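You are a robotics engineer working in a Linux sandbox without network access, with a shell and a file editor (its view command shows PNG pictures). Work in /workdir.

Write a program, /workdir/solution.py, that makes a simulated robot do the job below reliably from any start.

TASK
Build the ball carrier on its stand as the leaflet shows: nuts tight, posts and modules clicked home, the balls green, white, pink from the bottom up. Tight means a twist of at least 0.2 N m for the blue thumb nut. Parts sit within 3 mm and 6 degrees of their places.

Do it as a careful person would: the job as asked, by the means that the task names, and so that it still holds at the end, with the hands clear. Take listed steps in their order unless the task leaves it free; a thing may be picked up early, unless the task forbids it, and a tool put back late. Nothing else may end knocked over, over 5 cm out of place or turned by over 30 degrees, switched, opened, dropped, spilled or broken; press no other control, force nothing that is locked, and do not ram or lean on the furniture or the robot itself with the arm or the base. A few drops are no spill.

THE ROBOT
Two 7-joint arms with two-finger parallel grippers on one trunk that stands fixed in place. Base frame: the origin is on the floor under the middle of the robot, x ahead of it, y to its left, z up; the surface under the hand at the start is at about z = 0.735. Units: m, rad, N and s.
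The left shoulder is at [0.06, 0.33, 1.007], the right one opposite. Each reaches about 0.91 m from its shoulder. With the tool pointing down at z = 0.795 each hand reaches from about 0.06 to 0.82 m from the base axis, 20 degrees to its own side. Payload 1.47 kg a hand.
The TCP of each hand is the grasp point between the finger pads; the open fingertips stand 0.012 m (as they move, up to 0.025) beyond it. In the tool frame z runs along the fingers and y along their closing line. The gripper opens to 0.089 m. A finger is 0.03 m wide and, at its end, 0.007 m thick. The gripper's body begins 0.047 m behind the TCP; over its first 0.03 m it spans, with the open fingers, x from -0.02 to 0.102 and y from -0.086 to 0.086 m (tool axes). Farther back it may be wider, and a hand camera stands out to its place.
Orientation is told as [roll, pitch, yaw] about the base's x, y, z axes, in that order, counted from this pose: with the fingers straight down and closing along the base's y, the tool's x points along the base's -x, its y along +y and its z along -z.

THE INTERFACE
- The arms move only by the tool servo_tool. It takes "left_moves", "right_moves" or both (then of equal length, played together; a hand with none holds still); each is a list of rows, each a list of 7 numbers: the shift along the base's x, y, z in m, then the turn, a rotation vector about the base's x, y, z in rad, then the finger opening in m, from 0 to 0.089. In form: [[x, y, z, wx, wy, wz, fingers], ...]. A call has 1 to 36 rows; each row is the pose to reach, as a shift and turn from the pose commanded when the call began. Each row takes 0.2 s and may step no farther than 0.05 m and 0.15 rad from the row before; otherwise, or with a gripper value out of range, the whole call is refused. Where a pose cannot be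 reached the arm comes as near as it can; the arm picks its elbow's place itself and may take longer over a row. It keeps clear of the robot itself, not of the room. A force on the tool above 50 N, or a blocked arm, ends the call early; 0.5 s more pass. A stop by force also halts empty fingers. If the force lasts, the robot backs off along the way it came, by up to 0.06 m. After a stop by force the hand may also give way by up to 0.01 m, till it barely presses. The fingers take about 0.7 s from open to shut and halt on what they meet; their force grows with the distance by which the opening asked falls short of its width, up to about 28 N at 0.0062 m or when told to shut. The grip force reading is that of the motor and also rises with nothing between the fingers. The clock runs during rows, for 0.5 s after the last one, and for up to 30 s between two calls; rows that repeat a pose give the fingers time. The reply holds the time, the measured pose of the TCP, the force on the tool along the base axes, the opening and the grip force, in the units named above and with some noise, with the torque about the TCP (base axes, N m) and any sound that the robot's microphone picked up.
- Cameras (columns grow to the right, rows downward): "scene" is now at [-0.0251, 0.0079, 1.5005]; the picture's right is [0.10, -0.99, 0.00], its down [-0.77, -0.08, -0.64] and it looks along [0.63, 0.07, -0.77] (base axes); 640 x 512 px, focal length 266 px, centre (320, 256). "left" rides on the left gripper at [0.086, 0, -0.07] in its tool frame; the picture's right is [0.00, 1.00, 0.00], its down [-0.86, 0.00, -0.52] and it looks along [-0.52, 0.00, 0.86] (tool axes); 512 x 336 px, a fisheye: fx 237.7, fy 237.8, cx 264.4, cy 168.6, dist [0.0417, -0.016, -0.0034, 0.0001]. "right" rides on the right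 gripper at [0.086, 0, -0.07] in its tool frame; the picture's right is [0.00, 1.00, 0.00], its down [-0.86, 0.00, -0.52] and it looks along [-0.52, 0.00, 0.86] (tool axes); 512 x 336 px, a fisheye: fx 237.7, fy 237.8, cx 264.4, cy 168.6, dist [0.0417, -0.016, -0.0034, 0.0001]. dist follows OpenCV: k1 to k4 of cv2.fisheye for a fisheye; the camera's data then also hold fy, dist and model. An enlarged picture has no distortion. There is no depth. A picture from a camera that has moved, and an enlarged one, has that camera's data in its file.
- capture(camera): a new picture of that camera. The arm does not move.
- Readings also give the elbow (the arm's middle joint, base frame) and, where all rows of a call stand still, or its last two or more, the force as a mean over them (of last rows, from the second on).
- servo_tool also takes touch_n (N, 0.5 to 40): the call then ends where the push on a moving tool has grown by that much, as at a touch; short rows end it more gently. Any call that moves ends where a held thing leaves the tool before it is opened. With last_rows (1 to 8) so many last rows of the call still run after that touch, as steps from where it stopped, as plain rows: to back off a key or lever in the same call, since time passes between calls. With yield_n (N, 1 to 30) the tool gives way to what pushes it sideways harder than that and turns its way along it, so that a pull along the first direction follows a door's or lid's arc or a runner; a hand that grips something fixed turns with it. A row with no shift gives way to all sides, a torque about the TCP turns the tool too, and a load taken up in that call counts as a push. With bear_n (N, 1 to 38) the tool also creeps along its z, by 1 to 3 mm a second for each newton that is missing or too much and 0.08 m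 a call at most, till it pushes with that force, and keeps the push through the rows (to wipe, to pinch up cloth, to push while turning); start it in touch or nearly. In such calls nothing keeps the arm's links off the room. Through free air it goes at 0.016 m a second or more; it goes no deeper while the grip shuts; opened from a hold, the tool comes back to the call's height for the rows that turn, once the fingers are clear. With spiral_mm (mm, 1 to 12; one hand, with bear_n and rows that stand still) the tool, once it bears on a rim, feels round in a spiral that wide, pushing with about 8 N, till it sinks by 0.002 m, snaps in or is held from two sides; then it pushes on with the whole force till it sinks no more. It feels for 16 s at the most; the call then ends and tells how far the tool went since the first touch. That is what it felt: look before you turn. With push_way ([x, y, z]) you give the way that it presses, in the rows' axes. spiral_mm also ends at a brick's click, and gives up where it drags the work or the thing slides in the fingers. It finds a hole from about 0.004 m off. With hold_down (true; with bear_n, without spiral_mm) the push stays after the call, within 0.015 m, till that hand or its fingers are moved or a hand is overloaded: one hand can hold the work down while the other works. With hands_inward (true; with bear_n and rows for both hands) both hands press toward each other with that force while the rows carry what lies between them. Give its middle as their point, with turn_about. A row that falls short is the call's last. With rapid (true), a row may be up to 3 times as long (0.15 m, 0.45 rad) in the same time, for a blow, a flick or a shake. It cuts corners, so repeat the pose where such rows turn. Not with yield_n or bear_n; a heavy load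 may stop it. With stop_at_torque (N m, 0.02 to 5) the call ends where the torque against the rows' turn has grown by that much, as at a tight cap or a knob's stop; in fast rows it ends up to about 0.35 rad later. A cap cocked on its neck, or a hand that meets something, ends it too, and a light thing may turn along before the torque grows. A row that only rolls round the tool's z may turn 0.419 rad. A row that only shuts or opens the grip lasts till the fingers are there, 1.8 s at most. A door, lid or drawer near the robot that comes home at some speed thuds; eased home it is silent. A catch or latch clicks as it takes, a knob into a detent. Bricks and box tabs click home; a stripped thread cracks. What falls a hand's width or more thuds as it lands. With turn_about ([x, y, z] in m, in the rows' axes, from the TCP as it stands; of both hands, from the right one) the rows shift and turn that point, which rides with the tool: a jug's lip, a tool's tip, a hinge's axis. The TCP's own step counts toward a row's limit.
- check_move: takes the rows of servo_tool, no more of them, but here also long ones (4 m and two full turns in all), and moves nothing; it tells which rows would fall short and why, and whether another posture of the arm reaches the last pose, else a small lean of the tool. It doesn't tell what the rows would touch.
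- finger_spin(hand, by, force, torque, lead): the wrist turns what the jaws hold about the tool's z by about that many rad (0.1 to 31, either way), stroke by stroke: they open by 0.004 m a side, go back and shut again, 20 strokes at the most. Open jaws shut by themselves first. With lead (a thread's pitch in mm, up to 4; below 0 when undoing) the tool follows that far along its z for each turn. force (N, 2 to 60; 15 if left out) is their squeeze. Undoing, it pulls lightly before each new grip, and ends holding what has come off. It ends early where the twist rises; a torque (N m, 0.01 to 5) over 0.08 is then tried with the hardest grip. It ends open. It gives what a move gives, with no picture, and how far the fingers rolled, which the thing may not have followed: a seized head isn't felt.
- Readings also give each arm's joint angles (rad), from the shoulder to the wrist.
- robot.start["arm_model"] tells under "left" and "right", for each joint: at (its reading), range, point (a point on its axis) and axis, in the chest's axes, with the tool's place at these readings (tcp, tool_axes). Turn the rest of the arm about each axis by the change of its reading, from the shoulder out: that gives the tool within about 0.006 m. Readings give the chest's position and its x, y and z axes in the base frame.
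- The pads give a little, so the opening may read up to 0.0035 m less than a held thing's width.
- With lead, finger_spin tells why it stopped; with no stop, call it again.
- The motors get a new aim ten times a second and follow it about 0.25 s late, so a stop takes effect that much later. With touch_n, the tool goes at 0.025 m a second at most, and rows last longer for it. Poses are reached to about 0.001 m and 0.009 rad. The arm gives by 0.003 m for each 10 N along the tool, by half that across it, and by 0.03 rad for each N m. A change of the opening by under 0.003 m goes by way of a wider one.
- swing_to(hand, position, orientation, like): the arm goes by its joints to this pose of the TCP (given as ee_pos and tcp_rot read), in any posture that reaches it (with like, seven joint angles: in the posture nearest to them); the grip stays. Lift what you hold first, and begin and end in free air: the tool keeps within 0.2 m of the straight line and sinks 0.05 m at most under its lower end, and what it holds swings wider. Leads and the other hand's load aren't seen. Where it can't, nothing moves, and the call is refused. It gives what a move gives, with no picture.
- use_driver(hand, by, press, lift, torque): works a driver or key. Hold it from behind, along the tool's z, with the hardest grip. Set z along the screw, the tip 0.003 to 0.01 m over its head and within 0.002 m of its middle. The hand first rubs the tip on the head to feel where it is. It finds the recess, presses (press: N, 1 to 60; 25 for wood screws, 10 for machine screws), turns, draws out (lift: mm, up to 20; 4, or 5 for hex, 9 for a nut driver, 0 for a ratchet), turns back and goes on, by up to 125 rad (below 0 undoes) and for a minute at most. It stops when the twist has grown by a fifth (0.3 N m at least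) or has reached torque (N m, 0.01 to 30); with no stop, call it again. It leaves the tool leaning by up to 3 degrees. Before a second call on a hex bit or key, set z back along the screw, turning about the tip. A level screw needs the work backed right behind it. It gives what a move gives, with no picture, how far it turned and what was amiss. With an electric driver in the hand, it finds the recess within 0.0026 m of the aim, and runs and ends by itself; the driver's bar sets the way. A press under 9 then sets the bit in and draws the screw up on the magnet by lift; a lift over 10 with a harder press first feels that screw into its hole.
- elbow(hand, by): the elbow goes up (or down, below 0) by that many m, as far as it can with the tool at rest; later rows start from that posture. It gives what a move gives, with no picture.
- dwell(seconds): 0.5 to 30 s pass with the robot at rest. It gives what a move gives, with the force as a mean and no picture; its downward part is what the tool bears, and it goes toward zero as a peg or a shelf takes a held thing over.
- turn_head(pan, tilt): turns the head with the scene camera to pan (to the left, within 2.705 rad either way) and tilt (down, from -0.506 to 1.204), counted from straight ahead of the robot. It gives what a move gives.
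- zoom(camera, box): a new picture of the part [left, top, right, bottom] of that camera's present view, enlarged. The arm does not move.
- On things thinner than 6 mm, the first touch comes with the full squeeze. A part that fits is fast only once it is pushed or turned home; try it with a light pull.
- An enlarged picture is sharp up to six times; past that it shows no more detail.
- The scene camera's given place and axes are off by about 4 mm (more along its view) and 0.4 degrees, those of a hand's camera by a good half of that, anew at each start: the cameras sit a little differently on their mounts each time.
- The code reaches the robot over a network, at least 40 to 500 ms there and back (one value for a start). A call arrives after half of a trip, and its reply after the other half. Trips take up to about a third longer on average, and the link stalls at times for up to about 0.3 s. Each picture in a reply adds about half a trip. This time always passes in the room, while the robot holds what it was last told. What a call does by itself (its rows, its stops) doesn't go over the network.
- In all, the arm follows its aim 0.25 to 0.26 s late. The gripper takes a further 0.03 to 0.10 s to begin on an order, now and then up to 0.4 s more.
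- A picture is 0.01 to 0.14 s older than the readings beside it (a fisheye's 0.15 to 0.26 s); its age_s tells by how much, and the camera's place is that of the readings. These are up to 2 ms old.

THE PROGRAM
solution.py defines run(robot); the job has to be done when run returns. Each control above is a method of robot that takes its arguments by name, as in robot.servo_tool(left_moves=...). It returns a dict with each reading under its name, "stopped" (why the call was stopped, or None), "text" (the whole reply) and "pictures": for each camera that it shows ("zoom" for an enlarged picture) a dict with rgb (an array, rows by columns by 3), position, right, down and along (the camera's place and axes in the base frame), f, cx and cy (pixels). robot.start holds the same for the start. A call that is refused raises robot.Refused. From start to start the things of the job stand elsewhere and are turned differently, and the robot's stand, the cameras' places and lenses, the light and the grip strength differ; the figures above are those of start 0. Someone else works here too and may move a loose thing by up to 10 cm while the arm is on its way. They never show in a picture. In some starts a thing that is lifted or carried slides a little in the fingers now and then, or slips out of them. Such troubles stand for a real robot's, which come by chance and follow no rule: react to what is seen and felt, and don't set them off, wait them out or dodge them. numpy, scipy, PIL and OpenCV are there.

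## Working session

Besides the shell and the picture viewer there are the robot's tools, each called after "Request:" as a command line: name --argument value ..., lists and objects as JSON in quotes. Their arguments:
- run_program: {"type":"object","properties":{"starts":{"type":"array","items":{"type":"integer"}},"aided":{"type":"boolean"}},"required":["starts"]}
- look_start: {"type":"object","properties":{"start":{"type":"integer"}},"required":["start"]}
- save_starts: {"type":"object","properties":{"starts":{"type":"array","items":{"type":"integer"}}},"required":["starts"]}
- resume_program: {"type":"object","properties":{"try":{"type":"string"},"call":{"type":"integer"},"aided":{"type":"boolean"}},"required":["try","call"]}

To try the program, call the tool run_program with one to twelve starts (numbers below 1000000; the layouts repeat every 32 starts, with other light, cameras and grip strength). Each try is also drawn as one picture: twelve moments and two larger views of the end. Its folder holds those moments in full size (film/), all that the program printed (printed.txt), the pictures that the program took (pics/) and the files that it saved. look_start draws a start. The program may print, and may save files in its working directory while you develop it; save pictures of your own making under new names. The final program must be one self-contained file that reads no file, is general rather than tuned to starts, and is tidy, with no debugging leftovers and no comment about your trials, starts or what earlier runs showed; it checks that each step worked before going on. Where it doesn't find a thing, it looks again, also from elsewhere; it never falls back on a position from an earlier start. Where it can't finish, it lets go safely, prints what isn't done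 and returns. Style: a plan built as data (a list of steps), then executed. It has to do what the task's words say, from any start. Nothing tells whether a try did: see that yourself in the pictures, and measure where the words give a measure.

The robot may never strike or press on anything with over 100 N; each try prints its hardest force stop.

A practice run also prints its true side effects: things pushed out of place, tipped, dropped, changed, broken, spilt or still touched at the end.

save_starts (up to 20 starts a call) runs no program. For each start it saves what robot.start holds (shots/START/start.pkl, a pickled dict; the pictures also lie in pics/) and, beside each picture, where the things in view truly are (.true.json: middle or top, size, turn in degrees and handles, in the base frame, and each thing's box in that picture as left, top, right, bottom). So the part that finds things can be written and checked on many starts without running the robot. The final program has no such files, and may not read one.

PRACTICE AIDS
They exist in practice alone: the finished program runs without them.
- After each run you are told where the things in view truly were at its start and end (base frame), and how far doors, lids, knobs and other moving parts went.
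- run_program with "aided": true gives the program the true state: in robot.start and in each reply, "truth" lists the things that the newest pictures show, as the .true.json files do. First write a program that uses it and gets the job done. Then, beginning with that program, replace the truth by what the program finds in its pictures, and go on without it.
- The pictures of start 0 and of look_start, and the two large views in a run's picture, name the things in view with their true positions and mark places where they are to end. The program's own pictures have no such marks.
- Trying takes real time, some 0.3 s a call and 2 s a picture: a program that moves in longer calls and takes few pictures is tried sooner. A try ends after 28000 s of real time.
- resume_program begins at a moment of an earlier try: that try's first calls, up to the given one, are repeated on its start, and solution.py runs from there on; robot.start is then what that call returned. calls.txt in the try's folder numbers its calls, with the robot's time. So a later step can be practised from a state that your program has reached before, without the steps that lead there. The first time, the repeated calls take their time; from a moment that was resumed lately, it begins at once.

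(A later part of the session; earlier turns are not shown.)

```bash
cd /workdir && cat src/30_vision.py src/35_search.py
```

```text
# ------------------------------------------------------------------ vision

# Warmth (log red/blue) and greenness of each colour, counted from the bench top's own,
# and the range of its brightness as a multiple of the bench top's.
COLOURS = {
    "yellow": (1.30, 0.42, 0.3, 9), "orange": (1.35, 0.02, 0.3, 9), "red": (1.10, -0.40, 0.2, 9),
    "purple": (0.30, -0.43, 0.1, 0.85), "pink": (0.41, -0.31, 0.55, 9),
    "green": (0.25, 0.44, 0.2, 9), "teal": (-0.28, 0.28, 0.15, 9), "blue": (-0.60, -0.03, 0.15, 9),
    "wood": (0.70, 0.06, 0.3, 9), "brass": (0.62, 0.13, 0.3, 9), "cream": (0.26, 0.025, 0.55, 9),
    "white": (0.18, 0.0, 0.6, 9), "pale": (0.19, 0.06, 0.5, 9), "grey": (0.12, 0.05, 0.5, 9),
}
GREEN_WEIGHT = 1.5


class View:
    """A picture, with its camera's pose (right, down, along) corrected for the mount's error."""

    def __init__(self, picture, mount=None, bench=None):
        self.picture = picture
        axes = np.column_stack([picture["right"], picture["down"], picture["along"]])
        self.given = squared(pose(picture["position"], rotation=axes))
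        self.remount(np.eye(4) if mount is None else mount)
        self.rgb = cv2.GaussianBlur(picture["rgb"].astype(np.float32), (0, 0), 0.7) + 8
        self.bench = self.bench_colour() if bench is None else bench
        self.fields = {}
        self.jaws = []

    def remount(self, mount):
        self.frame = self.given @ mount
        self.eye = self.frame[:3, 3]

    def bench_colour(self):
        """The colour of the bench top, which is the bluish part of a wide picture."""
        pixels = self.rgb[::4, ::4].reshape(-1, 3)
        pixels = pixels[pixels.mean(1) > 0.55 * np.percentile(pixels.mean(1), 80)]
        blueness = pixels[:, 2] / pixels[:, 0]
        low, high = np.percentile(blueness, [72, 92])
        return np.median(pixels[(blueness >= low) & (blueness <= high)], axis=0)

    def project(self, points):
        """Pixel coordinates of points in the base frame."""
        picture = self.picture
        local = (points - self.eye) @ self.frame[:3, :3]
        scale = 1 / np.maximum(local[..., 2], 1e-6)
        if picture.get("model") == "fisheye":
            off = np.maximum(length(local[..., :2]), 1e-9)
            angle = np.arctan2(off, local[..., 2])
            scale = angle * np.polyval([*picture["dist"][::-1], 1], angle ** 2) / off
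        focal = [picture["f"], picture.get("fy", picture["f"])]
        return local[..., :2] * scale[..., None] * focal + [picture["cx"], picture["cy"]]

    def shows(self, points, border=2):
        pixels = self.project(points)
        size = np.array(self.rgb.shape[1::-1])
        return np.all((pixels > border) & (pixels < size - border), axis=-1)

    def covered(self, points, others):
        """Which of the points, all at one height, fall on other things that are not far below them."""
        mask = np.zeros(self.rgb.shape[:2], np.uint8)
        for shape, frame in others:
            for solid in shape.solids:
                skin = apply(frame, solid_skin(solid, max(solid.half) / 3))
                if not solid.bore and skin[:, 2].max() > points[..., 2].min() - 0.012 and self.shows(skin).any():
                    cv2.fillConvexPoly(mask, cv2.convexHull(self.project(skin).astype(np.int32)), 1)
        return cv2.remap(mask, self.project(points).astype(np.float32), None, cv2.INTER_NEAREST) > 0

    @cached_property
    def bench_top(self):
        """A mask of the bench top, with all that lies on it."""
        _, labels, stats, _ = cv2.connectedComponentsWithStats((self.field("bench", 3) > 0.7).astype(np.uint8))
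        large = 1 + np.flatnonzero(stats[1:, cv2.CC_STAT_AREA] > 0.01 * labels.size)
        mask = np.zeros(labels.shape, np.uint8)
        if len(large):
            cv2.fillConvexPoly(mask, cv2.convexHull(cv2.findNonZero(np.isin(labels, large).astype(np.uint8))), 1)
        return cv2.dilate(mask, np.ones((9, 9)))

    def over_bench(self, points):
        return cv2.remap(self.bench_top, self.project(points).astype(np.float32), None, cv2.INTER_NEAREST) > 0

    def pixel_size(self, point):
        return length(point - self.eye) / self.picture["f"]

    def field(self, colour, blur=0):
        """How much each pixel looks like the colour, from 0 to 1."""
        if (colour, blur) not in self.fields:
            self.fields[colour, blur] = (cv2.GaussianBlur(self.field(colour), (0, 0), blur) if blur
                                         else likeness(self.rgb / self.bench, colour))
        return self.fields[colour, blur]

    def sample(self, colours, points, blur=0):
        """The fields' values at the points, whose first axis goes with the colours."""
        pixels = (self.project(points) - 0.5).astype(np.float32).reshape(len(points), -1, 2)
        values = np.zeros(pixels.shape[:2], np.float32)
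        for colour in set(colours):
            rows = colours == colour
            values[rows] = cv2.remap(self.field(colour, blur), pixels[rows], None,
                                     cv2.INTER_LINEAR, borderMode=cv2.BORDER_REPLICATE)
        return values.reshape(points.shape[:-1])


def likeness(relative, colour):
    if colour.startswith("not "):
        return 1 - likeness(relative, colour[4:])
    bright = relative.mean(-1)
    if colour == "shade":
        return -np.log(bright).astype(np.float32)
    red, green, blue = np.moveaxis(np.log(relative), -1, 0)
    warm, greenish = red - blue, GREEN_WEIGHT * (green - (red + blue) / 2)
    if colour == "bench":
        return ((np.hypot(warm, greenish) < 0.11) & (bright > 0.5)).astype(np.float32)
    if colour == "dark":
        return (np.clip((0.85 - bright) / 0.55, 0, 1)
                * np.clip((0.55 - np.hypot(warm, greenish)) / 0.2, 0, 1)).astype(np.float32)
    a, b, darkest, brightest = COLOURS[colour]
    b *= GREEN_WEIGHT
    strength = np.hypot(a, b)
    along = (warm * a + greenish * b) / strength
    aside = (warm * b - greenish * a) / (0.3 * np.maximum(along, strength) + 0.03)
    result = np.clip(along / strength, 0, 1) * np.exp(-aside ** 4)
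    result *= np.clip((1.45 * strength + 0.15 - along) / 0.1, 0, 1)
    result *= np.clip((bright - darkest) / 0.1, 0, 1) * np.clip((brightest - bright) / 0.2, 0, 1)
    return result.astype(np.float32)


def outline(view, shape, frame, others=()):
    """Points, outward normals and colours of the edges of a shape that a view should show."""
    cores, tangents, first, second, rounding, colours, marks = shape.edges
    cores = apply(frame, cores)
    tangents, first, second = (v @ frame[:3, :3].T for v in (tangents, first, second))
    rays = unit(cores - view.eye)
    normals = unit(np.cross(tangents, rays))
    normals *= np.sign(dot(normals, np.where(marks[:, None], second, first + second)))[:, None]
    across = rays - tangents * dot(rays, tangents)[:, None]
    normals = unit(normals - across * (rounding / length(cores - view.eye) / np.maximum(dot(across, across), 0.09))[:, None])
    points = cores + rounding[:, None] * normals
    keep = np.where(marks, dot(first, rays) < -0.2, dot(first, rays) * dot(second, rays) < 0)
    keep &= (colours != "shade") | (dot(first, rays) < -0.6) & (view.pixel_size(frame[:3, 3]) < 0.5 * MM)
    keep &= view.shows(points, 5)
    points, normals, rays, colours, marks = (v[keep] for v in (points, normals, rays, colours, marks))
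    beside = points + np.where(marks[:, None], -1.5 * rays, 0.8 * normals) * MM
    keep = shape.struck(frame, beside, -rays) < 0
    behind = shape.struck(frame, beside, rays)
    backdrop = np.where(behind < 0, "", shape.solid_colours[behind])
    keep &= marks | np.where(np.char.startswith(colours, "not "), np.char.add("not ", backdrop) == colours, backdrop != colours)
    for other, other_frame in [*others, *view.jaws]:
        keep[keep] = other.struck(other_frame, (beside - 2 * MM * rays)[keep], -rays[keep]) < 0
    return points[keep], normals[keep], colours[keep]


def edge_offsets(view, points, normals, colours, reach):
    """How far along each normal the colour ends in the picture, and how clearly."""
    step = max(0.7 * view.pixel_size(points.mean(0)), 0.1 * MM)
    count = int(reach / step) + 2
    gap = max(2, int(round(0.35 * MM / step)))
    offsets = np.arange(-count - gap, count + gap + 1) * step
    values = view.sample(colours, points[:, None] + offsets[:, None] * normals[:, None])
    drops = sum(values[:, gap - k:-gap - k] - np.roll(values, -k, 1)[:, gap:-gap]
                for k in range(1, gap + 1)) / gap
    offsets = offsets[gap:-gap]
    best = np.argmax(drops * (1 - 0.4 * (offsets / offsets[-1]) ** 2), axis=1)
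    inner = np.clip(best, 1, len(offsets) - 2)
    before, peak, after = (drops[np.arange(len(points)), inner + k] for k in (-1, 0, 1))
    shift = np.clip((before - after) / np.minimum(2 * (before - 2 * peak + after), -1e-6), -1, 1)
    return offsets[inner] + shift * step, np.clip((peak - 0.06) / 0.12, 0, 1) * (best == inner)


def robust_step(jacobian, offsets, weights, scale, spread_of, away):
    """Least squares that ignores outliers, with each unknown held to its prior by spread_of."""
    prior = np.diag((0.3 * MM / np.asarray(spread_of)) ** 2)
    step = np.zeros(len(prior))
    for widen in (3, 2, 1.4, 1, 1):
        trust = weights * np.clip(1 - ((offsets - jacobian @ step) / (scale * widen)) ** 2, 0, 1) ** 2
        step = np.linalg.solve(jacobian.T @ (trust[:, None] * jacobian) + prior,
                               jacobian.T @ (trust * offsets) - prior @ away)
    return step


LYING = (1, 1, 1e-5, 1e-5, 1e-5, 1)      # how freely a fit may shift and turn a thing


def fit(views, shape, start, freedom=LYING, others=(), reaches=(3, 2, 1.2, 1.2), axes=np.eye(3)):
    """Refine a pose against the views' edges. Gives it with the share of edges that agree.

    freedom holds the spread allowed along and about the given axes.
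    """
    frame, away = start, np.zeros(6)
    for reach in reaches:
        rows, offsets, weights, tolerance = [], [], [], 0.5 * MM
        for view in views:
            points, normals, colours = outline(view, shape, frame, others)
            if len(points):
                found, clear = edge_offsets(view, points, normals, colours, reach * MM)
                rows.append(np.hstack([normals @ axes, np.cross(points - frame[:3, 3], normals) @ axes]))
                offsets.append(found)
                weights.append(clear)
                tolerance = max(tolerance, view.pixel_size(frame[:3, 3]))
        if sum(map(len, rows)) < 12:
            return start, 0.0
        rows, offsets, weights = map(np.concatenate, (rows, offsets, weights))
        step = robust_step(rows, offsets, weights, max(reach * MM / 2, tolerance), freedom, away)
        frame, away = moved(frame, axes @ step[:3], axes @ step[3:]), away + step
    return frame, float(np.mean(weights * (np.abs(offsets - rows @ step) < tolerance)))


def contrast(view, shape, frame, shifts, others, grain):
    """For each shift of a shape, how well its edges part its colours from the rest, from 0 to 1."""
    points, normals, colours = outline(view, shape, frame, others)
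    few = np.flatnonzero(colours != "shade")[::len(points) // 160 + 1]
    if len(few) < 12:
        return np.zeros(len(shifts))
    blur = round(0.6 * grain / view.pixel_size(frame[:3, 3]) * 2) / 2
    points, normals, colours = points[few, None] + shifts, normals[few, None], colours[few]
    drops = view.sample(colours, points - grain * normals, blur) - view.sample(colours, points + grain * normals, blur)
    return np.clip(drops, -0.2, 0.5).mean(0) * 2


def match(view, shape, guess, shift, yaws=(0.0,), others=()):
    """The best pose among level shifts and yaws round a guess."""
    grain = max(shift / 9, 1.3 * view.pixel_size(guess[:3, 3]))
    line = np.arange(-np.ceil(shift / grain), np.ceil(shift / grain) + 1) * grain
    shifts = np.stack(np.meshgrid(line, line, [0.0]), -1).reshape(-1, 3)
    frames = [turned(guess, shape.middle, UP * yaw) for yaw in yaws]
    scores = np.array([contrast(view, shape, frame, shifts, others, grain) for frame in frames])
    row, column = np.unravel_index(scores.argmax(), scores.shape)
    return moved(frames[row], shifts[column]) if scores.max() > 0 else guess


def calibrate(views, shape, start, others=()):
    """The error of a camera's mount, from views of one level thing from several sides."""
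    mount, frame, away = np.eye(4), start, np.zeros(9)
    spread_of = [1, 1, 1] + [5 * MM] * 3 + [0.01] * 3
    own = [fit([view], shape, match(view, shape, start, 9 * MM, np.radians([-2, 0, 2]), others),
               (1, 1, 3 * MM, 1e-5, 1e-5, 1), others)[0] for view in views]
    for stage in range(5):
        rows, offsets, weights = [], [], []
        for view, own_frame in zip(views, own):
            seen_at = own_frame if stage == 0 else frame
            points, normals, colours = outline(view, shape, seen_at, others)
            found, clear = edge_offsets(view, points, normals, colours, 1.2 * MM)
            modelled = apply(frame @ inverse(seen_at), points)
            axes = view.frame[:3, :3]
            rows.append(np.hstack([normals[:, :2], np.cross(points - frame[:3, 3], normals)[:, 2:],
                                   -normals @ axes, -np.cross(points - view.eye, normals) @ axes]))
            offsets.append(found + dot(points - modelled, normals))
            weights.append(clear)
        rows, offsets, weights = map(np.concatenate, (rows, offsets, weights))
        step = robust_step(rows, offsets, weights, (6 if stage == 0 else 0.6) * MM, spread_of, away)
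        frame, away = moved(frame, [*step[:2], 0], UP * step[2]), away + step
        mount = mount @ pose(step[3:6], rotation=turn(step[6:]))
        for view in views:
            view.remount(mount)
    return mount, frame, float(np.mean(weights * (np.abs(offsets - rows @ step) < 0.5 * MM)))
def stitched(left, right):
    """One picture from two overlapping enlargements of the same view."""
    offset = left["cx"] - right["cx"]
    height, width = left["rgb"].shape[:2]
    rgb = cv2.warpAffine(right["rgb"].astype(np.float32), np.float32([[1, 0, offset], [0, 1, 0]]),
                         (int(width + offset), height), flags=cv2.INTER_CUBIC)
    overlap = slice(int(offset) + 2, width)
    rgb *= left["rgb"][:, overlap].mean() / rgb[:, overlap].mean()
    seam = int(width + offset) // 2
    rgb[:, :seam] = left["rgb"][:, :seam]
    return dict(left, rgb=np.clip(rgb, 0, 255))


def level_grid(centre, half_spans, grain):
    xs, ys = (np.arange(-int(half / grain), int(half / grain) + 1) * grain for half in half_spans)
    return centre + np.stack(np.meshgrid(xs, ys, [0.0], indexing="ij"), -1)[:, :, 0]


def stencils(view, shape, frame, grain):
    """For each colour, where a shape shows it and where it should end, on the level of its middle."""
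    patch = level_grid(apply(frame, shape.middle), [1.3 * shape.radius + 4 * grain] * 2, grain)
    rays = unit(patch - view.eye).reshape(-1, 3)
    struck = shape.struck(frame, np.broadcast_to(view.eye, rays.shape), rays).reshape(patch.shape[:2])
    insides = {colour: (struck >= 0) & (shape.solid_colours[struck] == colour)
               for colour in set(shape.solid_colours) if colour and not colour.startswith("not ")}
    rims = {colour: (cv2.dilate(inside.astype(np.uint8), np.ones((7, 7))) > 0) & (struck < 0)
            for colour, inside in insides.items()}
    inner, outer = (max(1, sum(mask.sum() for mask in masks.values())) for masks in (insides, rims))
    return {colour: (insides[colour] / inner - 0.8 * rims[colour] / outer).astype(np.float32)
            for colour in insides}


def grain_of(shape):
    return float(np.clip(shape.radius / 14, 2 * MM, 8 * MM))


def yaw_pitch(shape):
    return np.pi / (8 if shape.radius < 0.06 else 20)


def peaks(view, name, centre, half_spans, count, rest=UPRIGHT, heeded=None):
    """Rough poses, best first and with scores, of a thing that rests on the centre's level.

    heeded tells of points which of them are to be looked at.
    """
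    shape, lying = SHAPES[name], resting(name, rest)
    grain, folds = grain_of(shape), folds_of(name, lying)
    middle = apply(lying, shape.middle)
    grid = level_grid(centre + middle, half_spans, grain)
    open_to_view = view.shows(grid) & (heeded(grid) if heeded else True)
    yaws = np.arange(0, 2 * np.pi / folds, yaw_pitch(shape)) if folds else [0.0]
    fields, scores = {}, []
    for yaw in yaws:
        total = np.zeros(grid.shape[:2], np.float32)
        for colour, stencil in stencils(view, shape, pose(centre, yaw) @ lying, grain).items():
            if colour not in fields:
                fields[colour] = view.sample(np.full(len(grid), colour), grid, 1) * open_to_view
            total += cv2.filter2D(fields[colour], -1, stencil, borderType=cv2.BORDER_CONSTANT)
        scores.append(total)
    best_yaw, scores = np.argmax(scores, 0), np.max(scores, 0)
    cells = np.argwhere((scores >= cv2.dilate(scores, np.ones((11, 11)))) & (scores > 0.12))
    return [(pose(grid[cell] - middle, yaws[best_yaw[cell]]) @ lying, float(scores[cell]))
            for cell in sorted(map(tuple, cells), key=lambda cell: -scores[cell])[:count]]


def both_ways(name, frame):
    """A pose, and the same turned end for end where that looks different."""
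    ways = (0, np.pi) if folds_of(name, frame) == 1 else (0,)
    return [turned(frame, SHAPES[name].middle, UP * yaw) for yaw in ways]


def search(view, name, centre, half_spans, others=(), count=5, bounded=True, rests=(UPRIGHT,)):
    """The likeliest poses of a thing on an area of the bench, best first, with scores from 0 to 1.

    A bounded search leaves out what lies beyond the bench top's edges.
    """
    def heeded(grid):
        return ~view.covered(grid, others) & (view.over_bench(grid - UP * shape.middle[2]) if bounded else True)

    shape, found = SHAPES[name], []
    for rest in rests:
        for peak, score in peaks(view, name, np.array([*centre[:2], TABLE_Z]), half_spans, count, rest, heeded):
            frame, share = max((locate(view, LOOKS.get(name, name), guess, 4 * grain_of(shape), yaw_pitch(shape), others)
                                for guess in both_ways(name, peak)), key=lambda tried: tried[1])
            found.append((frame, float(np.sqrt(share * score))))
    return sorted(found, key=lambda one: -one[1])


def locate(view, name, guess, shift, angle, others=(), freedom=LYING):
    """The pose of a thing that lies within that shift and angle of a guess, and how well it fits."""
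    shape = SHAPES[name]
    guess = match(view, shape, guess, shift, angle * spread(1, 1, 5) if folds_of(name, guess) else [0], others)
    reach = max(view.pixel_size(guess[:3, 3]) / MM, 0.8)
    return fit([view], shape, guess, freedom, others, np.array([3.5, 2.2, 1.5, 1.5]) * reach)


FREE = (0.02, 0.02, 0.02, 0.5, 0.5, 0.5)        # the freedom of a thing that may lie in any way


def sketches(views, name, point, span):
    """Rough poses, best first, of a thing that lies near a point in any way."""
    shape, found = SHAPES[name], []
    grain, floor = grain_of(shape), max(point[2] - 0.04, TABLE_Z)
    for view, rest, level in product(views, RESTS.get(name, [UPRIGHT]), (floor, floor + 0.04)):
        for peak, _ in peaks(view, name, np.array([*point[:2], level]), (span, span), 2, rest):
            ray = view.eye - apply(peak, shape.middle)
            shifts = np.arange(max(-0.03, TABLE_Z - level), 0.03, 0.7 * grain)[:, None] * ray / ray[2]
            for frame in both_ways(name, peak):
                scores = sum(contrast(each, shape, frame, shifts, (), 1.2 * grain) for each in views)
                found.append((scores.max(), rest, moved(frame, shifts[scores.argmax()])))
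    kept = []
    for _, rest, frame in sorted(found, key=lambda one: -one[0]):
        alike = [other for other_rest, other in kept if other_rest == rest]
        if len(alike) < 5 and all(length(apply(frame, shape.hull) - apply(other, shape.hull)).max() > 2 * grain
                                  for other in alike):
            kept.append((rest, frame))
    return [frame for _, frame in kept]


def reconstruct(views, name, guesses, others, possible):
    """The pose, in all six degrees, that best explains several views; with its share of agreeing edges."""
    shape = SHAPES[name]
    reaches = [*np.array([2.5, 1.8, 1.2]) * grain_of(shape) / MM, 2, 1.2, 1.2]

    def refined(guess):
        frame = fit(views, shape, guess, FREE, (), reaches[:3])[0]
        frame, share = fit(views, shape, frame, FREE, others, reaches[2:])
        edges = sum(len(outline(view, shape, frame, others)[0]) for view in views)
        return edges * (share - 0.4) if possible(frame) else -np.inf, frame, share

    tried = sorted(map(refined, guesses), key=lambda one: -one[0])
    for angle in (0.4, 0.2) if name not in BALLS else ():
        tried += [refined(turned(frame, shape.middle, turn(UP * yaw) @ [angle, 0, 0]))
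                  for _, frame, _ in tried[:2] for yaw in np.arange(4) * np.pi / 2 + yaw_of(frame)]
        tried.sort(key=lambda one: -one[0])
    return tried[0][1:] if tried and tried[0][0] > 0 else (None, 0.0)


def changes(view, before, shape, area):
    """Rays from the eye to where a view shows a shape's colours and an earlier one did not."""
    grid = level_grid(np.array([*area.mean(0), TABLE_Z]), np.ptp(area, axis=0) / 2 + 0.05, 3 * MM)
    change = np.log(view.rgb / before.rgb)
    view.fields["new", 0] = np.clip((np.abs(change - np.median(change, (0, 1))).max(-1) - 0.07) / 0.1, 0, 1)
    colours = {str(colour) for colour in shape.solid_colours if colour and not colour.startswith("not ")}
    sampled = {colour: view.sample(np.full(len(grid), colour), grid) for colour in [*colours, "new"]}
    fresh = sampled.pop("new") * np.max([*sampled.values()], 0) * view.shows(grid)
    fresh = cv2.GaussianBlur(fresh, (0, 0), shape.radius / (8 * MM))
    cells = np.argwhere((fresh >= cv2.dilate(fresh, np.ones((21, 21)))) & (fresh > max(0.02, 0.3 * fresh.max())))
    return [grid[cell] - view.eye for cell in sorted(map(tuple, cells), key=lambda cell: -fresh[cell])[:2]]
```

```bash
cd /workdir && cat src/40_arm.py src/60_plan.py src/90_build.py
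```

```text
# -------------------------------------------------------------------- arms

POINTING_DOWN = np.diag([-1.0, 1.0, -1.0])
CAMERA = pose([0.086, 0.0, -0.07], rotation=np.array(
    [[0.0, -0.8557, -0.5174], [1.0, 0.0, 0.0], [0.0, -0.5174, 0.8557]]))
OPEN = 0.089
PACE = 0.025                                # between the stations of a hand's way
FINGER_HALF = 15                            # half a finger's width, mm
UPPER_ARM, FOREARM, FOREARM_RADIUS = 0.2977, 0.3512, 0.06
WRIST_BACK, WRIST_ASIDE = 0.247, 0.076      # the wrist's pivot, from the TCP
FOREARM_KINK = 0.2225                       # between the forearm and its rolling axis


def tip_reach(opening):
    """How far the fingertips stand beyond the TCP."""
    return float(np.interp(opening, [0.0, 0.014, 0.034, 0.054, 0.07, 0.089],
                           [0.0245, 0.0252, 0.0248, 0.0223, 0.0188, 0.0125]))


@lru_cache(maxsize=None)
def jaws_shape(opening_mm):
    """The two fingers with their knuckles, in the tool's frame."""
    jaw, tip = opening_mm / 2, tip_reach(opening_mm * MM) / MM
    knuckle = 54 + 0.72 * jaw
    return Shape([block("", (0, side * (jaw + thick / 2), tip - (near + far) / 2), (2 * FINGER_HALF, thick, far - near))
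                  for thick, near, far in ((7.5, 0, 4), (10.5, 4, 8), (13, 8, 42)) for side in BOTH]
                 + [block("", (0, side * (jaw + knuckle) / 2, (tip - 128) / 2), (18, knuckle - jaw, tip + 52))
                    for side in BOTH])


PALM = Shape([block("", (0, 0, -62.5), (40, 104, 29), 4)])
HAND_BODY = Shape(PALM.solids + [block("", (-9, 0, -116), (92, 104, 78), 8), rod("", (0, 0, -222), 88, 134),
                                 block("", (92, 0, -81), (28, 28, 28)), block("", (65, 0, -108), (70, 26, 46))])


@lru_cache(maxsize=None)
def hand_shape(opening_mm):
    """The whole gripper with its camera and the wrist."""
    return Shape(jaws_shape(opening_mm).solids + HAND_BODY.solids)


def tool_axes(yaw, lean=(0, 0, 0)):
    """The axes of a tool that points down at this yaw and is then leant by a rotation vector."""
    return turn(lean) @ turn(UP * yaw) @ POINTING_DOWN


def yaw_and_lean(tool):
    axis = np.cross(-UP, tool[:3, 2])
    lean = unit(axis) * np.arctan2(length(axis), -tool[2, 2])
    return yaw_of(turn(-lean) @ tool[:3, :3] @ POINTING_DOWN), lean


def backed(tool, distance):
    """The tool drawn back along its own axis."""
    return moved(tool, -distance * tool[:3, 2])


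def glide(start, end, step=0.04, angle=0.12):
    """Poses on the straight, shortest way from start (left out) to end."""
    shift, twist = end[:3, 3] - start[:3, 3], turn_between(start, end)
    count = int(max(length(shift) / step, length(twist) / angle)) + 1
    return [moved(start, shift * k / count, twist * k / count) for k in range(1, count + 1)]


def resampled(poses, step, angle=0.13):
    """Evenly spaced poses along a chain of them, whose first is left out."""
    shifts = np.diff([each[:3, 3] for each in poses], axis=0)
    twists = np.array([turn_between(start, end) for start, end in zip(poses, poses[1:])])
    marks = np.cumsum([0, *np.maximum(length(shifts) / step, length(twists) / angle) + 1e-9])
    places = np.interp(np.linspace(0, marks[-1], int(marks[-1]) + 2)[1:-1], marks, range(len(poses)))
    return [moved(poses[int(k)], shifts[int(k)] * (k % 1), twists[int(k)] * (k % 1)) for k in places] + [poses[-1]]


@dataclass
class Posture:
    elbow: np.ndarray
    wrist: np.ndarray
    slack: float        # how much farther the arm could stretch
    bend: float         # between forearm and tool; the wrist is singular at 0
    roll: float         # of the last joint; it ends just short of 0 and of a full turn

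    def workable(self, slack=0.006, roll=0.2):
        return (self.slack > slack and self.slack < 0.47 and 0.22 < self.bend < 2.4
                and roll < self.roll < 2 * np.pi - roll)


class Arm:
    """One arm with its gripper and camera."""

    def __init__(self, link, side):
        self.link, self.side = link, side
        self.sign = 1 if side == "left" else -1
        self.shoulder = np.array([0.06, self.sign * 0.33, 1.007])
        self.aim = self.tool
        self.opening, self.parked = OPEN, False
        self.shunned = []       # poses of the tool at which something went wrong
        self.mount = np.eye(4)
        self.bench = View(link.robot.start["pictures"][side]).bench
        self.lens = link.robot.start["pictures"][side]

    def reading(self, name):
        return np.array(self.link.readings[f"{self.side}_{name}"])

    @property
    def tool(self):
        axes = Rotation.from_euler("xyz", self.reading("tcp_rot")).as_matrix() @ POINTING_DOWN
        return pose(self.reading("ee_pos"), rotation=axes)

    @property
    def width(self):
        return float(self.reading("gripper_width"))

    def bearing(self, point):
        return np.arctan2(*(point - self.shoulder)[1::-1])

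    def posture(self, tool):
        """How the arm stands, elbow up, with the tool at that pose."""
        axis = tool[:3, 2]
        forearm = unit(self.shoulder - tool[:3, 3]) * [1, 1, 0]
        for _ in range(4):
            aside = unit(forearm - axis * (forearm @ axis))
            wrist = tool[:3, 3] - WRIST_BACK * axis + WRIST_ASIDE * aside
            span = length(self.shoulder - wrist)
            inward = (self.shoulder - wrist) / span
            upward = unit(UP - inward * inward[2])
            rise = np.arccos(np.clip((span ** 2 + FOREARM ** 2 - UPPER_ARM ** 2) / (2 * span * FOREARM), -1, 1))
            forearm = inward * np.cos(rise + FOREARM_KINK) + upward * np.sin(rise + FOREARM_KINK)
        elbow = wrist + FOREARM * (inward * np.cos(rise) + upward * np.sin(rise))
        bend = np.arccos(np.clip(-forearm @ axis, -1, 1))
        if np.cross(forearm, axis) @ np.cross(inward, upward) > 0:
            bend = -bend
        roll = np.arctan2(aside @ tool[:3, 1], aside @ tool[:3, 0]) % (2 * np.pi)
        return Posture(elbow, wrist, UPPER_ARM + FOREARM - span, bend, roll)

    def sweep(self, start, end, roll=None):
        """Poses from start (left out) to end that turn the wrist the way its end stops allow."""
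        (yaw0, lean0), (yaw1, lean1) = yaw_and_lean(start), yaw_and_lean(end)
        roll = self.posture(start).roll if roll is None else roll
        expected = (self.posture(end).roll - roll + self.bearing(end[:3, 3]) - self.bearing(start[:3, 3]))
        twist = expected + wrap(yaw1 - yaw0 - expected)
        shift = end[:3, 3] - start[:3, 3]
        count = int(max(length(shift) / PACE, (abs(twist) + length(lean1 - lean0)) / 0.13)) + 1
        return [pose(start[:3, 3] + shift * t, rotation=tool_axes(yaw0 + twist * t, lean0 + (lean1 - lean0) * t))
                for t in np.arange(1, count + 1) / count]

    @property
    def roll(self):
        return np.pi + self.sign * self.reading("joint angles")[6]

    @property
    def twisted(self):
        """Whether the elbow has wandered far to the side."""
        return abs(self.reading("joint angles")[2]) > 1.0

    def follow(self, poses, still=0, **options):
        """Lead the tool through the poses. Gives None, or why it stopped short."""
        poses = list(poses) + [poses[-1]] * still
        while poses:
            rows, line = [], [self.aim]
            for target in poses[:36]:
                twist = turn_between(self.aim, target)
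                if rows and length(twist) > 2.9:
                    break
                rows.append([*map(float, target[:3, 3] - self.aim[:3, 3]), *map(float, twist), self.opening])
                line.append(target)
            reply = self.link.call("servo_tool", **{f"{self.side}_moves": rows}, **options)
            trouble = reply["stopped"] or ("out of reach" if "out of reach" in reply["text"] else None)
            self.aim = self.tool if trouble or "bear_n" in options else line[-1]
            if "lies on the row's line" in reply["text"]:
                self.aim = min((at for start, end in zip(line, line[1:]) for at in [start, *glide(start, end, 0.5 * MM)]),
                               key=lambda at: length(at[:3, 3] - self.aim[:3, 3]))
            if trouble:
                return trouble
            poses = poses[len(rows):]
        return None

    def slide(self, target, step=0.03, still=0, **options):
        return self.follow(glide(self.aim, target, step), still, **options)

    def swing(self, tool):
        """Go by the joints to a pose in free air, with the elbow up. Tells whether that worked."""
        posture = self.posture(tool)
        like = [-self.sign * self.bearing(posture.wrist), 0, 0, 1.7, 0, 1.4, self.sign * (posture.roll - np.pi)]
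        angles = Rotation.from_matrix(tool[:3, :3] @ POINTING_DOWN).as_euler("xyz")
        try:
            self.link.call("swing_to", hand=self.side, position=tool[:3, 3].tolist(),
                           orientation=angles.tolist(), like=[float(angle) for angle in like])
        except self.link.robot.Refused as refusal:
            log("refused", refusal)
            return False
        there = length(self.tool[:3, 3] - tool[:3, 3]) < 2.5 * MM and length(turn_between(self.tool, tool)) < 0.015
        self.aim = tool if there else self.tool
        return there

    def set_fingers(self, opening, rows=1):
        self.opening = float(np.clip(opening, 0.0, OPEN))
        return self.follow([self.aim] * rows)

    def look(self, points, border=8):
        """An enlarged view of the points through this arm's camera."""
        camera = self.tool @ CAMERA
        lens = dict(self.lens, position=camera[:3, 3], right=camera[:3, 0], down=camera[:3, 1], along=camera[:3, 2])
        pixels = View(lens, bench=self.bench).project(points)
        view = View(self.link.zoom(self.side, pixels, border, self.lens), self.mount, self.bench)
        view.jaws = [(jaws_shape(round(self.width / MM)), self.tool), (PALM, self.tool)]
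        return view


class Link:
    """The robot's controls, with the newest readings and a count of the clicks."""

    def __init__(self, robot):
        self.robot = robot
        self.readings = robot.start
        self.clicks = 0         # snaps heard, less the pops of joints that came apart again

    def call(self, control, **arguments):
        reply = getattr(self.robot, control)(**arguments)
        if "left_ee_pos" in reply:
            self.readings = reply
        for line in reply["text"].splitlines():
            if line.startswith("heard:"):
                self.clicks += line.count("snap") - line.count("pop")
        return reply

    def zoom(self, camera, pixels, border, lens):
        """An enlarged picture of the box round these pixels."""
        size = np.array(lens["rgb"].shape[1::-1])
        middle = np.clip((pixels.min(0) + pixels.max(0)) / 2, 24, size - 24)
        half = np.maximum((pixels.max(0) - pixels.min(0)) / 2 + border, 40)
        box = [*np.maximum(middle - half, 0), *np.minimum(middle + half, size)]
        return self.call("zoom", camera=camera, box=[int(v) for v in box])["pictures"]["zoom"]
# -------------------------------------------------------------------- plan

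@dataclass(frozen=True)
class Step:
    """One part of the leaflet; measures are in mm."""
    part: str
    base: str           # the thing that it is aimed at
    place: tuple        # in the base's frame
    joint: str          # "rest", "click", "thread" or "fall"
    entry: float        # how far above its place it first meets the carrier
    release: float = 0  # how far above its place it is let go
    push: float = 2     # N, with which it may feel for its way in

    def target(self, world):
        """The part's final pose, whether or not its base is in place yet."""
        base = world.one(self.base)
        frame = base.frame if base.state in ("fixed", "built") else PLAN[turn_of(self.base)].target(world)
        return frame @ pose(np.multiply(self.place, MM))

    def berth(self, world):
        return Berth(moved(self.target(world), UP * self.release * MM),
                     (self.entry - self.release + 14) * MM, self.joint == "thread")

    def fits(self, frame, place, above=3.5):
        """Whether the part, seen at that pose, is at its place or no more than so far above it."""
        middle, folds = SHAPES[self.part].middle, FOLDS.get(self.part)
        off = (apply(frame, middle) - apply(place, middle)) / MM
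        if self.part in BALLS:
            return length(off) < 13
        frame = straightened(self.part, frame)
        askew = abs(wrap(yaw_of(frame) - yaw_of(place), 2 * np.pi / folds)) if folds else 0
        return length(off[:2]) < 4 and -4 < off[2] < above and max(askew, tilt_of(frame)) < 0.12


PLAN = [
    Step("chassis", "stand", (0, 0, 22), "rest", 9, push=10),
    *[Step("wheelset", "chassis", (x, 0, -11.5), "fall", 11, 5) for x in AXLES_X],
    Step("deck", "chassis", (0, 0, 24), "rest", 22, push=10),
    *[Step("nut", "deck", (x, 0, 10), "thread", 11.6, push=5) for x in STUDS_X],
    Step("headlamp", "deck", (-116, 0, 10), "click", 6),
    Step("motor", "deck", (110, 0, 10), "click", 6),
    Step("battery", "deck", (38, 0, 10), "click", 6, push=5),
    Step("receiver", "deck", (38, 0, 34), "click", 6, push=5),
    *[Step("post", "deck", (RACK_X + x, y, 10), "click", 9.5) for x, y in SQUARE],
    Step("teal frame", "deck", (RACK_X, 0, 80), "fall", 105, 45),
    Step("purple frame", "deck", (RACK_X, 0, 162), "fall", 23, 5),
    Step("green ball", "deck", (RACK_X, 0, 10), "fall", 160, 149),
    Step("white ball", "deck", (RACK_X, 0, 62), "fall", 108, 97),
    Step("pink ball", "deck", (RACK_X, 0, 114), "fall", 56, 45),
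    Step("cross", "deck", (RACK_X, 0, 172), "fall", 13, 5),
]


def turn_of(name):
    """The index of the last step that takes a part of that name."""
    return max(index for index, step in enumerate(PLAN) if step.part == name)
# ---------------------------------------------------------------- building

MOVES = 24      # the most that one step may take, with all clearing and trying again
TROUBLES = 9    # the most that may go wrong in one step


class Builder:
    """Works through the plan."""

    def __init__(self, robot):
        self.link, self.world = Link(robot), World()
        self.mover = Mover(self.link, self.world)
        self.lookout = Lookout(self.link, self.world, self.mover)
        self.planner = Planner(self.world, self.mover.arms)
        self.handler = Handler(self.link, self.world, self.mover, self.lookout)

    def persist(self, attempt, *arguments):
        """Repeat an attempt till it tells that it is through; after a trouble, get clear first."""
        troubles, pending = 0, False
        for arm in self.mover.arms:
            arm.shunned.clear()
        for _ in range(MOVES):
            try:
                if pending:
                    self.handler.recover()
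                    pending = False
                if attempt(*arguments):
                    return
            except (Trouble, self.link.robot.Refused) as trouble:
                log("TROUBLE", trouble)
                troubles, pending = troubles + 1, True
                if troubles >= TROUBLES:
                    raise Trouble(str(trouble))
        raise Trouble("it took too many moves")

    def advance(self, step):
        """Make the next move toward a step. Tells whether that was its last."""
        world, handler = self.world, self.handler
        self.lookout.refresh()
        place = step.target(world)
        for thing in world.named(step.part, "loose"):
            if step.joint == "thread" and step.fits(thing.frame, place, ENGAGED / MM):
                return self.retighten(thing, step)
            if step.fits(thing.frame, place):
                thing.frame, thing.state = place, "built"
                return True
        move, spot = self.planner.next_move(step, self.lookout.view)
        log("MOVE", move.thing.name, move.arm.side, round(np.degrees(np.arcsin((move.thing.frame @ move.pick.tool)[2, 0]))), move.cost, move.thing.frame, "to", spot, move.pick.kind)
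        goal = move.thing.frame @ move.pick.tool
        try:
            hold = handler.grip(move)
            handler.lift(hold)
            goal = (step.berth(world).frame if spot is None else spot) @ move.place.tool
            if spot is None:
                handler.mount(hold, step)
                handler.leave(hold, step)
            else:
                handler.put_down(hold, spot)
        except (Trouble, self.link.robot.Refused):
            if move.thing.state != "lost" and not (handler.hold and not handler.hold.gripped):
                move.arm.shunned.append(goal)
            raise
        return spot is None

    def retighten(self, nut, step):
        """Spin down a nut that sits on its stud already. Tells that it is through."""
        nut.frame = pose(nut.frame[:3, 3])
        move = Picker(self.mover.arms, nut, self.world.cloud(nut)).best(Berth(nut.frame, spun=True))
        if move is None:
            raise Trouble("no hand can turn the nut")
        hold = self.handler.grip(move)
        self.handler.tighten(hold, step.target(self.world))
        self.handler.leave(hold, step)
        return True
```

```bash
cd /workdir && cat src/50_world.py
```

```text
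# ------------------------------------------------------- world and planning

LOOK_BACK = 0.07        # how far before a grasp the hand stops to look
LIFT = 0.03             # how far a part goes straight up before it travels
LET_GO = 0.007          # how much the jaws open to leave a part
MARGIN = 0.018          # what a travelling hand keeps from everything
CRUISE_Z = 0.8          # nothing travels lower
RANK_COST = {"post": 2.5}       # of each later grip of a part, where that is more than usual
CHEAP = 0.1             # costs that differ by less count as the same


class Trouble(Exception):
    """A move went wrong; it can be tried again after a fresh look round."""


@dataclass(eq=False)
class Thing:
    name: str
    frame: np.ndarray
    state: str = "loose"        # or "fixed", "held", "lost", "built"
    examined: bool = False      # it was lost, and has been measured from several sides

    @property
    def shape(self):
        return SHAPES[self.name]

    @property
    def middle(self):
        return apply(self.frame, self.shape.middle)

    @property
    def skin(self):
        return apply(self.frame, self.shape.skin)

    @property
    def astray(self):
        """Whether it has fallen over, or onto something."""
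        return self.examined and (tilt_of(self.frame) > 0.01 or lowest(self.shape, self.frame) > 2 * MM)


class World:
    """What is known to stand on the bench."""

    def __init__(self):
        self.things = []

    def named(self, name, state=None):
        return [thing for thing in self.things if thing.name == name and state in (None, thing.state)]

    def one(self, name):
        return self.named(name)[0]

    def standing(self, *left_out):
        return [thing for thing in self.things if thing.state not in ("held", "lost") and thing not in left_out]

    def others(self, *left_out):
        return [(thing.shape, thing.frame) for thing in self.standing(*left_out)]

    def cloud(self, *left_out):
        return np.vstack([np.zeros((0, 3))] + [thing.skin for thing in self.standing(*left_out)])

    def vacant(self, name, frame, itself=None):
        """Whether a thing of that name could be at that pose without being, or being in, another."""
        body, middle = apply(frame, SHAPES[name].skin[::5]), apply(frame, SHAPES[name].middle)
        return all(other.shape.gap(other.frame, body, MM) > -6 * MM
                   and (other.name != name or length(other.middle - middle) > 0.015) for other in self.standing(itself))

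    def sockets(self):
        """The poses of posts in their holder."""
        return [self.one("post holder").frame @ pose([x * MM, 0, 0.015]) for x in HOLDER_X]


@dataclass(eq=False)
class Grasp:
    tool: np.ndarray        # in the part's frame
    width: float
    kind: tuple             # grasps of one kind differ only by a symmetry of the part
    cost: float             # for a poor hold


def holds(name, grip, yaw, roll):
    """Ways to close on a grip: lean, the tool's axes, how far aside and how deep in mm, and a cost.

    A part that may fall over can also be taken from all round, and with the corner of a pad.
    """
    level = tool_axes(np.radians(yaw)) @ turn(np.radians([roll, 0, 0]))
    for lean in (0, -10, 10, -20, 20, -30, 30, -42, 42, -52, 52):
        axes = level @ turn(np.radians([0, lean, 0]))
        slope, steep = abs(axes[2, 0]), -axes[2, 2]
        too_low = grip.floor - (grip.middle[2] - grip.depth * steep - FINGER_HALF * slope)
        aside = np.clip(too_low / slope, 0, grip.play) if lean else 0
        depth = grip.depth - max(0, too_low - aside * slope) / steep
        if depth > 0:
            yield lean, axes, round(aside * np.sign(axes[2, 0]), 2), round(depth, 2), 0
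    for lean in range(-170, 190, 10) if name in RESTS and not roll else ():
        axes = level @ turn(np.radians([0, lean, 0]))
        for depth, side in product((9, 6, 3), (0, -1, 1)):
            yield lean, axes, side * (FINGER_HALF - depth), depth, 3 + (9 - depth) ** 2 / 9 + 0.5 * abs(side)


@lru_cache(maxsize=None)
def grasps_of(name):
    """All the ways to take a part."""
    result = []
    for rank, grip in enumerate(GRIPS[name]):
        tip = tip_reach(grip.width * MM) / MM
        for yaw, roll in product(grip.yaws, grip.rolls):
            family = (rank, yaw % (360 // FOLDS[name]) if name in FOLDS else 0, roll * (name != "wheelset"))
            for lean, axes, aside, depth, cost in holds(name, grip, yaw, roll):
                result.append(Grasp(pose((grip.middle + axes @ [aside, 0, depth - tip]) * MM, rotation=axes),
                                    grip.width * MM, () if name in BALLS else (*family, lean, aside, depth),
                                    RANK_COST.get(name, 0.4) * rank + cost))
    return result


def slant_cost(tools):
    """A cost for how far tools are from pointing down."""
    lean, roll = np.moveaxis(np.degrees(np.arcsin(np.clip(tools[..., 2, :2], -1, 1))), -1, 0)
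    return np.where(tools[..., 2, 2] < -0.45, (lean / 16) ** 2 + (roll / 22) ** 2, np.inf)


def lowest(shape, frame):
    """How high above the bench a shape begins."""
    return (shape.skin @ frame[2, :3]).min() + frame[2, 3] - TABLE_Z


def clearance(arm, tool, opening, cloud, load=None, enough=0.02):
    """How far the hand, the forearm and a load (its shape and pose in the hand) keep from a cloud."""
    gap = hand_shape(round(opening / MM)).gap(tool, cloud, min(enough, apply(tool, HAND_BODY.hull)[:, 2].min() - TABLE_Z))
    if load:
        gap = load[0].gap(tool @ load[1], cloud, gap) if gap > 0 else gap
    posture = arm.posture(tool)
    tall = cloud[cloud[:, 2] > posture.wrist[2] - 0.09] - posture.wrist
    forearm = unit(posture.elbow - posture.wrist)
    beside = tall - np.clip(tall @ forearm, 0, FOREARM)[:, None] * forearm
    return min(gap, length(beside).min(initial=1) - FOREARM_RADIUS)


def around(cloud, point):
    """The part of a cloud that a hand working at the point could meet."""
    return cloud[length(cloud[:, :2] - point[:2]) < 0.15 + 1.5 * (cloud[:, 2] - TABLE_Z)]


def strain(arm, tools):
    """A cost for how near the arm comes to its limits at these poses; infinite beyond them."""
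    postures = [arm.posture(tool) for tool in tools]
    other_arm = min(length((point - arm.shoulder * [1, -1, 1])[:2]) for point in (tools[0][:3, 3], postures[0].wrist))
    if other_arm < 0.27 or not all(posture.workable() for posture in postures):
        return np.inf
    failures = sum(length(tools[0][:3, 3] - tool[:3, 3]) < 0.03 and length(turn_between(tools[0], tool)) < 0.4
                   for tool in arm.shunned)
    return 2 * failures + max(max(0, 1 - posture.slack / 0.035) ** 2 * 3 + max(0, abs(posture.roll - np.pi) - 2.3) * 2
                              + max(0, 0.45 - posture.bend) * 5 for posture in postures)


def crowding(gap):
    return (max(0, 6 * MM - gap) / (2.5 * MM)) ** 2


def blindness(tool, point, cloud):
    """A cost for what stands in the hand camera's line of sight to a point."""
    line = apply(tool, CAMERA[:3, 3]) - point
    tall = cloud[cloud[:, 2] > point[2] + 0.04] - point
    beside = tall - np.clip(tall @ line / (line @ line), 0, 1)[:, None] * line
    return 1 - length(beside).min(initial=0.012) / 0.012


def jaws_fit(grasp, tool, cloud):
    """Whether the closed fingers stay off the bench and off all other things."""
    jaws = jaws_shape(round(grasp.width / MM) + 1)
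    return apply(tool, jaws.hull)[:, 2].min() > TABLE_Z + 0.5 * MM and jaws.gap(tool, cloud, MM) > 0.3 * MM


def headroom_cost(arm, tool, opening, cloud):
    """A cost for what keeps a hand from coming straight down to a pose."""
    rises = [rise for rise in (0.04, 0.09, 0.14, 0.19) if tool[2, 3] + rise < cloud[:, 2].max(initial=0) + 0.03]
    return 4 * any(clearance(arm, raised(arm, tool, tool[2, 3] + rise), opening, cloud, enough=6 * MM) < 5 * MM
                   for rise in rises)


def pick_cost(arm, thing, grasp, cloud):
    """The cost of taking a thing in that way, and the opening with which to come down on it."""
    tool = thing.frame @ grasp.tool
    looking, lifted = backed(tool, LOOK_BACK), moved(tool, UP * LIFT)
    cost = strain(arm, [tool, looking, lifted]) if jaws_fit(grasp, tool, cloud) else np.inf
    if cost == np.inf or hand_shape(round(grasp.width / MM) + 3).gap(tool, thing.skin, MM) < 0:
        return np.inf, None
    if any(thing.shape.gap(moved(thing.frame, UP * rise), cloud, MM) < -3 * MM * thing.examined for rise in (0.015, LIFT)):
        return np.inf, None
    cost += blindness(looking, thing.middle if thing.examined else thing.frame[:3, 3], cloud)
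    if thing.name == "post":
        cost += 4 * max(0, 1 - length(apply(inverse(thing.frame) @ looking, CAMERA[:3, 3])[:2]) / 0.045)
    best = np.inf, None
    for spare in (14 * MM, 8 * MM):
        opening = min(grasp.width + spare, OPEN)
        if clearance(arm, tool, opening, cloud, enough=2 * MM) > 1.2 * MM:
            gap = min(clearance(arm, at, opening, cloud, enough=6 * MM)
                      for at in (backed(tool, 5 * MM), backed(tool, 0.03), looking, lifted))
            if gap > 1.5 * MM:
                best = min(best, (cost + crowding(min(gap, (opening - grasp.width) / 2)), opening))
            if gap >= 6 * MM:
                break
    if best[1] is None:
        return best
    return best[0] + max(headroom_cost(arm, at, best[1], cloud) for at in (looking, lifted)), best[1]


def place_cost(arm, grasp, berth, cloud):
    """The cost of bringing a part, held in that way, down to a berth."""
    tool = berth.frame @ grasp.tool
    hover = moved(tool, UP * berth.hover)
    if berth.spun and length(backed(grasp.tool, 0.1)[:2, 3]) + length(grasp.tool[:2, 3]) > MM:
        return np.inf
    cost = strain(arm, [tool, hover, backed(tool, LOOK_BACK)]) if jaws_fit(grasp, tool, cloud) else np.inf
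    opening = min(grasp.width + LET_GO, OPEN)
    if cost == np.inf or clearance(arm, tool, opening, cloud, enough=MM) < 0.5 * MM:
        return np.inf
    poses = [moved(tool, UP * 5 * MM), hover, backed(tool, 0.025), backed(tool, LOOK_BACK)]
    poses += [moved(poses[0], rotation_vector=UP * yaw) for yaw in np.arange(1, 8 * berth.spun) * np.pi / 4]
    gap = min(clearance(arm, at, opening, cloud, enough=6 * MM) for at in poses)
    if gap < MM:
        return np.inf
    return (cost + crowding(gap) + 2.5 * blindness(hover, berth.frame[:3, 3], cloud)
            + headroom_cost(arm, hover, opening, cloud))


@dataclass
class Berth:
    """Where a part is let go, and from how far above it comes down."""
    frame: np.ndarray
    hover: float = 0.03
    spun: bool = False


@dataclass
class Move:
    arm: Arm
    thing: Thing
    pick: Grasp
    opening: float
    place: Grasp
    cost: float


class Picker:
    """The ways for these arms to take one thing out of a cloud, each worked out when first needed."""

    def __init__(self, arms, thing, cloud):
        self.arms, self.thing, self.cloud = arms, thing, cloud
        self.round_thing = around(cloud, thing.middle)
        self.grasps = grasps_of(thing.name)
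        self.tools = np.array([grasp.tool for grasp in self.grasps])
        self.plain_costs = slant_cost(thing.frame @ self.tools) + [grasp.cost for grasp in self.grasps]
        self.picks = {}

    def best(self, berth=None, bound=np.inf):
        """The cheapest move under a bound that takes the thing and, if a berth is given, brings it there."""
        best, twins, places = None, {}, {}
        for grasp, slant in zip(self.grasps, slant_cost(berth.frame @ self.tools)) if berth else ():
            if slant < bound:
                twins.setdefault(grasp.kind, []).append((slant, grasp))
        least = {kind: min(slant for slant, _ in each) for kind, each in twins.items()}
        floors = self.plain_costs + [least.get(grasp.kind, np.inf) if berth else 0 for grasp in self.grasps]
        for index, arm in product(np.argsort(floors, kind="stable"), self.arms):
            pick, plain = self.grasps[index], self.plain_costs[index]
            if floors[index] >= bound - CHEAP:
                break
            if plain + places.get((arm, pick.kind), [0])[0] >= bound - CHEAP:
                continue
            if (arm, pick) not in self.picks:
                self.picks[arm, pick] = pick_cost(arm, self.thing, pick, self.round_thing)
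            cost, opening = self.picks[arm, pick]
            if floors[index] + cost < bound:
                if (arm, pick.kind) not in places:
                    places[arm, pick.kind] = self.best_place(arm, twins[pick.kind], berth) if berth else (0, pick)
                total = plain + cost + places[arm, pick.kind][0]
                if total < bound:
                    place = places[arm, pick.kind][1] if berth else pick
                    best, bound = Move(arm, self.thing, pick, opening, place, total), total
        return best

    def best_place(self, arm, twins, berth):
        best, cloud = (np.inf, None), around(self.cloud, berth.frame[:3, 3])
        for slant, grasp in sorted(twins, key=lambda twin: twin[0]):
            if slant < best[0] - CHEAP:
                best = min(best, (slant + place_cost(arm, grasp, berth, cloud), grasp), key=lambda one: one[0])
        return best


def raised(arm, tool, height):
    """The tool lifted to at least that height, and drawn in as far as the arm's reach asks for."""
    tool = moved(tool, UP * max(0, height - tool[2, 3]))
    inward = unit((arm.shoulder - tool[:3, 3]) * [1, 1, 0])
    for _ in range(30):
        if arm.posture(tool).slack > 0.005:
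            break
        tool = moved(tool, 0.01 * inward)
    return tool


def route(arm, start, goal, roll, opening, cloud, load=None):
    """Poses that lead from start to goal, clear of the cloud and no higher than need be; or None."""
    line = [start] + arm.sweep(start, goal, roll)
    ends = {0: start, len(line) - 1: goal}
    hanging = max(end[2, 3] - TABLE_Z - lowest(load[0], end @ load[1]) for end in (start, goal)) if load else 0
    floor = CRUISE_Z + max(hanging, 0.025)
    heights = sorted({start[2, 3], goal[2, 3], *(floor + PACE * np.arange(-4, (1.3 - floor) / PACE))})
    first, last = ((place, heights.index(end[2, 3])) for place, end in ends.items())

    @lru_cache(maxsize=None)
    def station(place, level):
        tool = moved(line[place], UP * (heights[level] - line[place][2, 3]))
        if (place, level) not in (first, last):
            tool = raised(arm, tool, 0)
            too_low = heights[level] < min(floor, ends[place][2, 3] if place in ends else floor)
            if too_low or not arm.posture(tool).workable(0, -1):
                return tool, -np.inf
        return tool, clearance(arm, tool, opening, cloud, load, MARGIN)

    queue, visited = [(0, 0, [first])], set()
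    while queue:
        _, cost, path = heappop(queue)
        place, level = path[-1]
        if path[-1] == last:
            return [station(*stop)[0] for stop in path[1:]]
        if path[-1] in visited:
            continue
        visited.add(path[-1])
        tool, gap = station(place, level)
        for ahead, rise in ((1, 0), (1, 1), (1, -1), (0, 1), (0, -1)):
            stop = place + ahead, level + rise
            if stop in visited or stop[0] == len(line) or not 0 <= stop[1] < len(heights):
                continue
            next_tool, next_gap = station(*stop)
            stride = length(next_tool[:3, 3] - tool[:3, 3]) + 0.15 * length(turn_between(tool, next_tool))
            needed = min(0.6 * MARGIN, stride / 2 + MM)
            if not ahead and place in ends:
                needed = min(station(*(last if place else first))[1] - 2 * MM, 4 * MM)
            if min(gap, next_gap) >= needed:
                dread = 30 * (1 - next_gap / MARGIN) + (8 * max(0, heights[stop[1]] - floor) if load else 0)
                total = cost + stride * (1 + dread)
                heappush(queue, (total + length(goal[:3, 3] - next_tool[:3, 3]), total, path + [stop]))
    return None
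```

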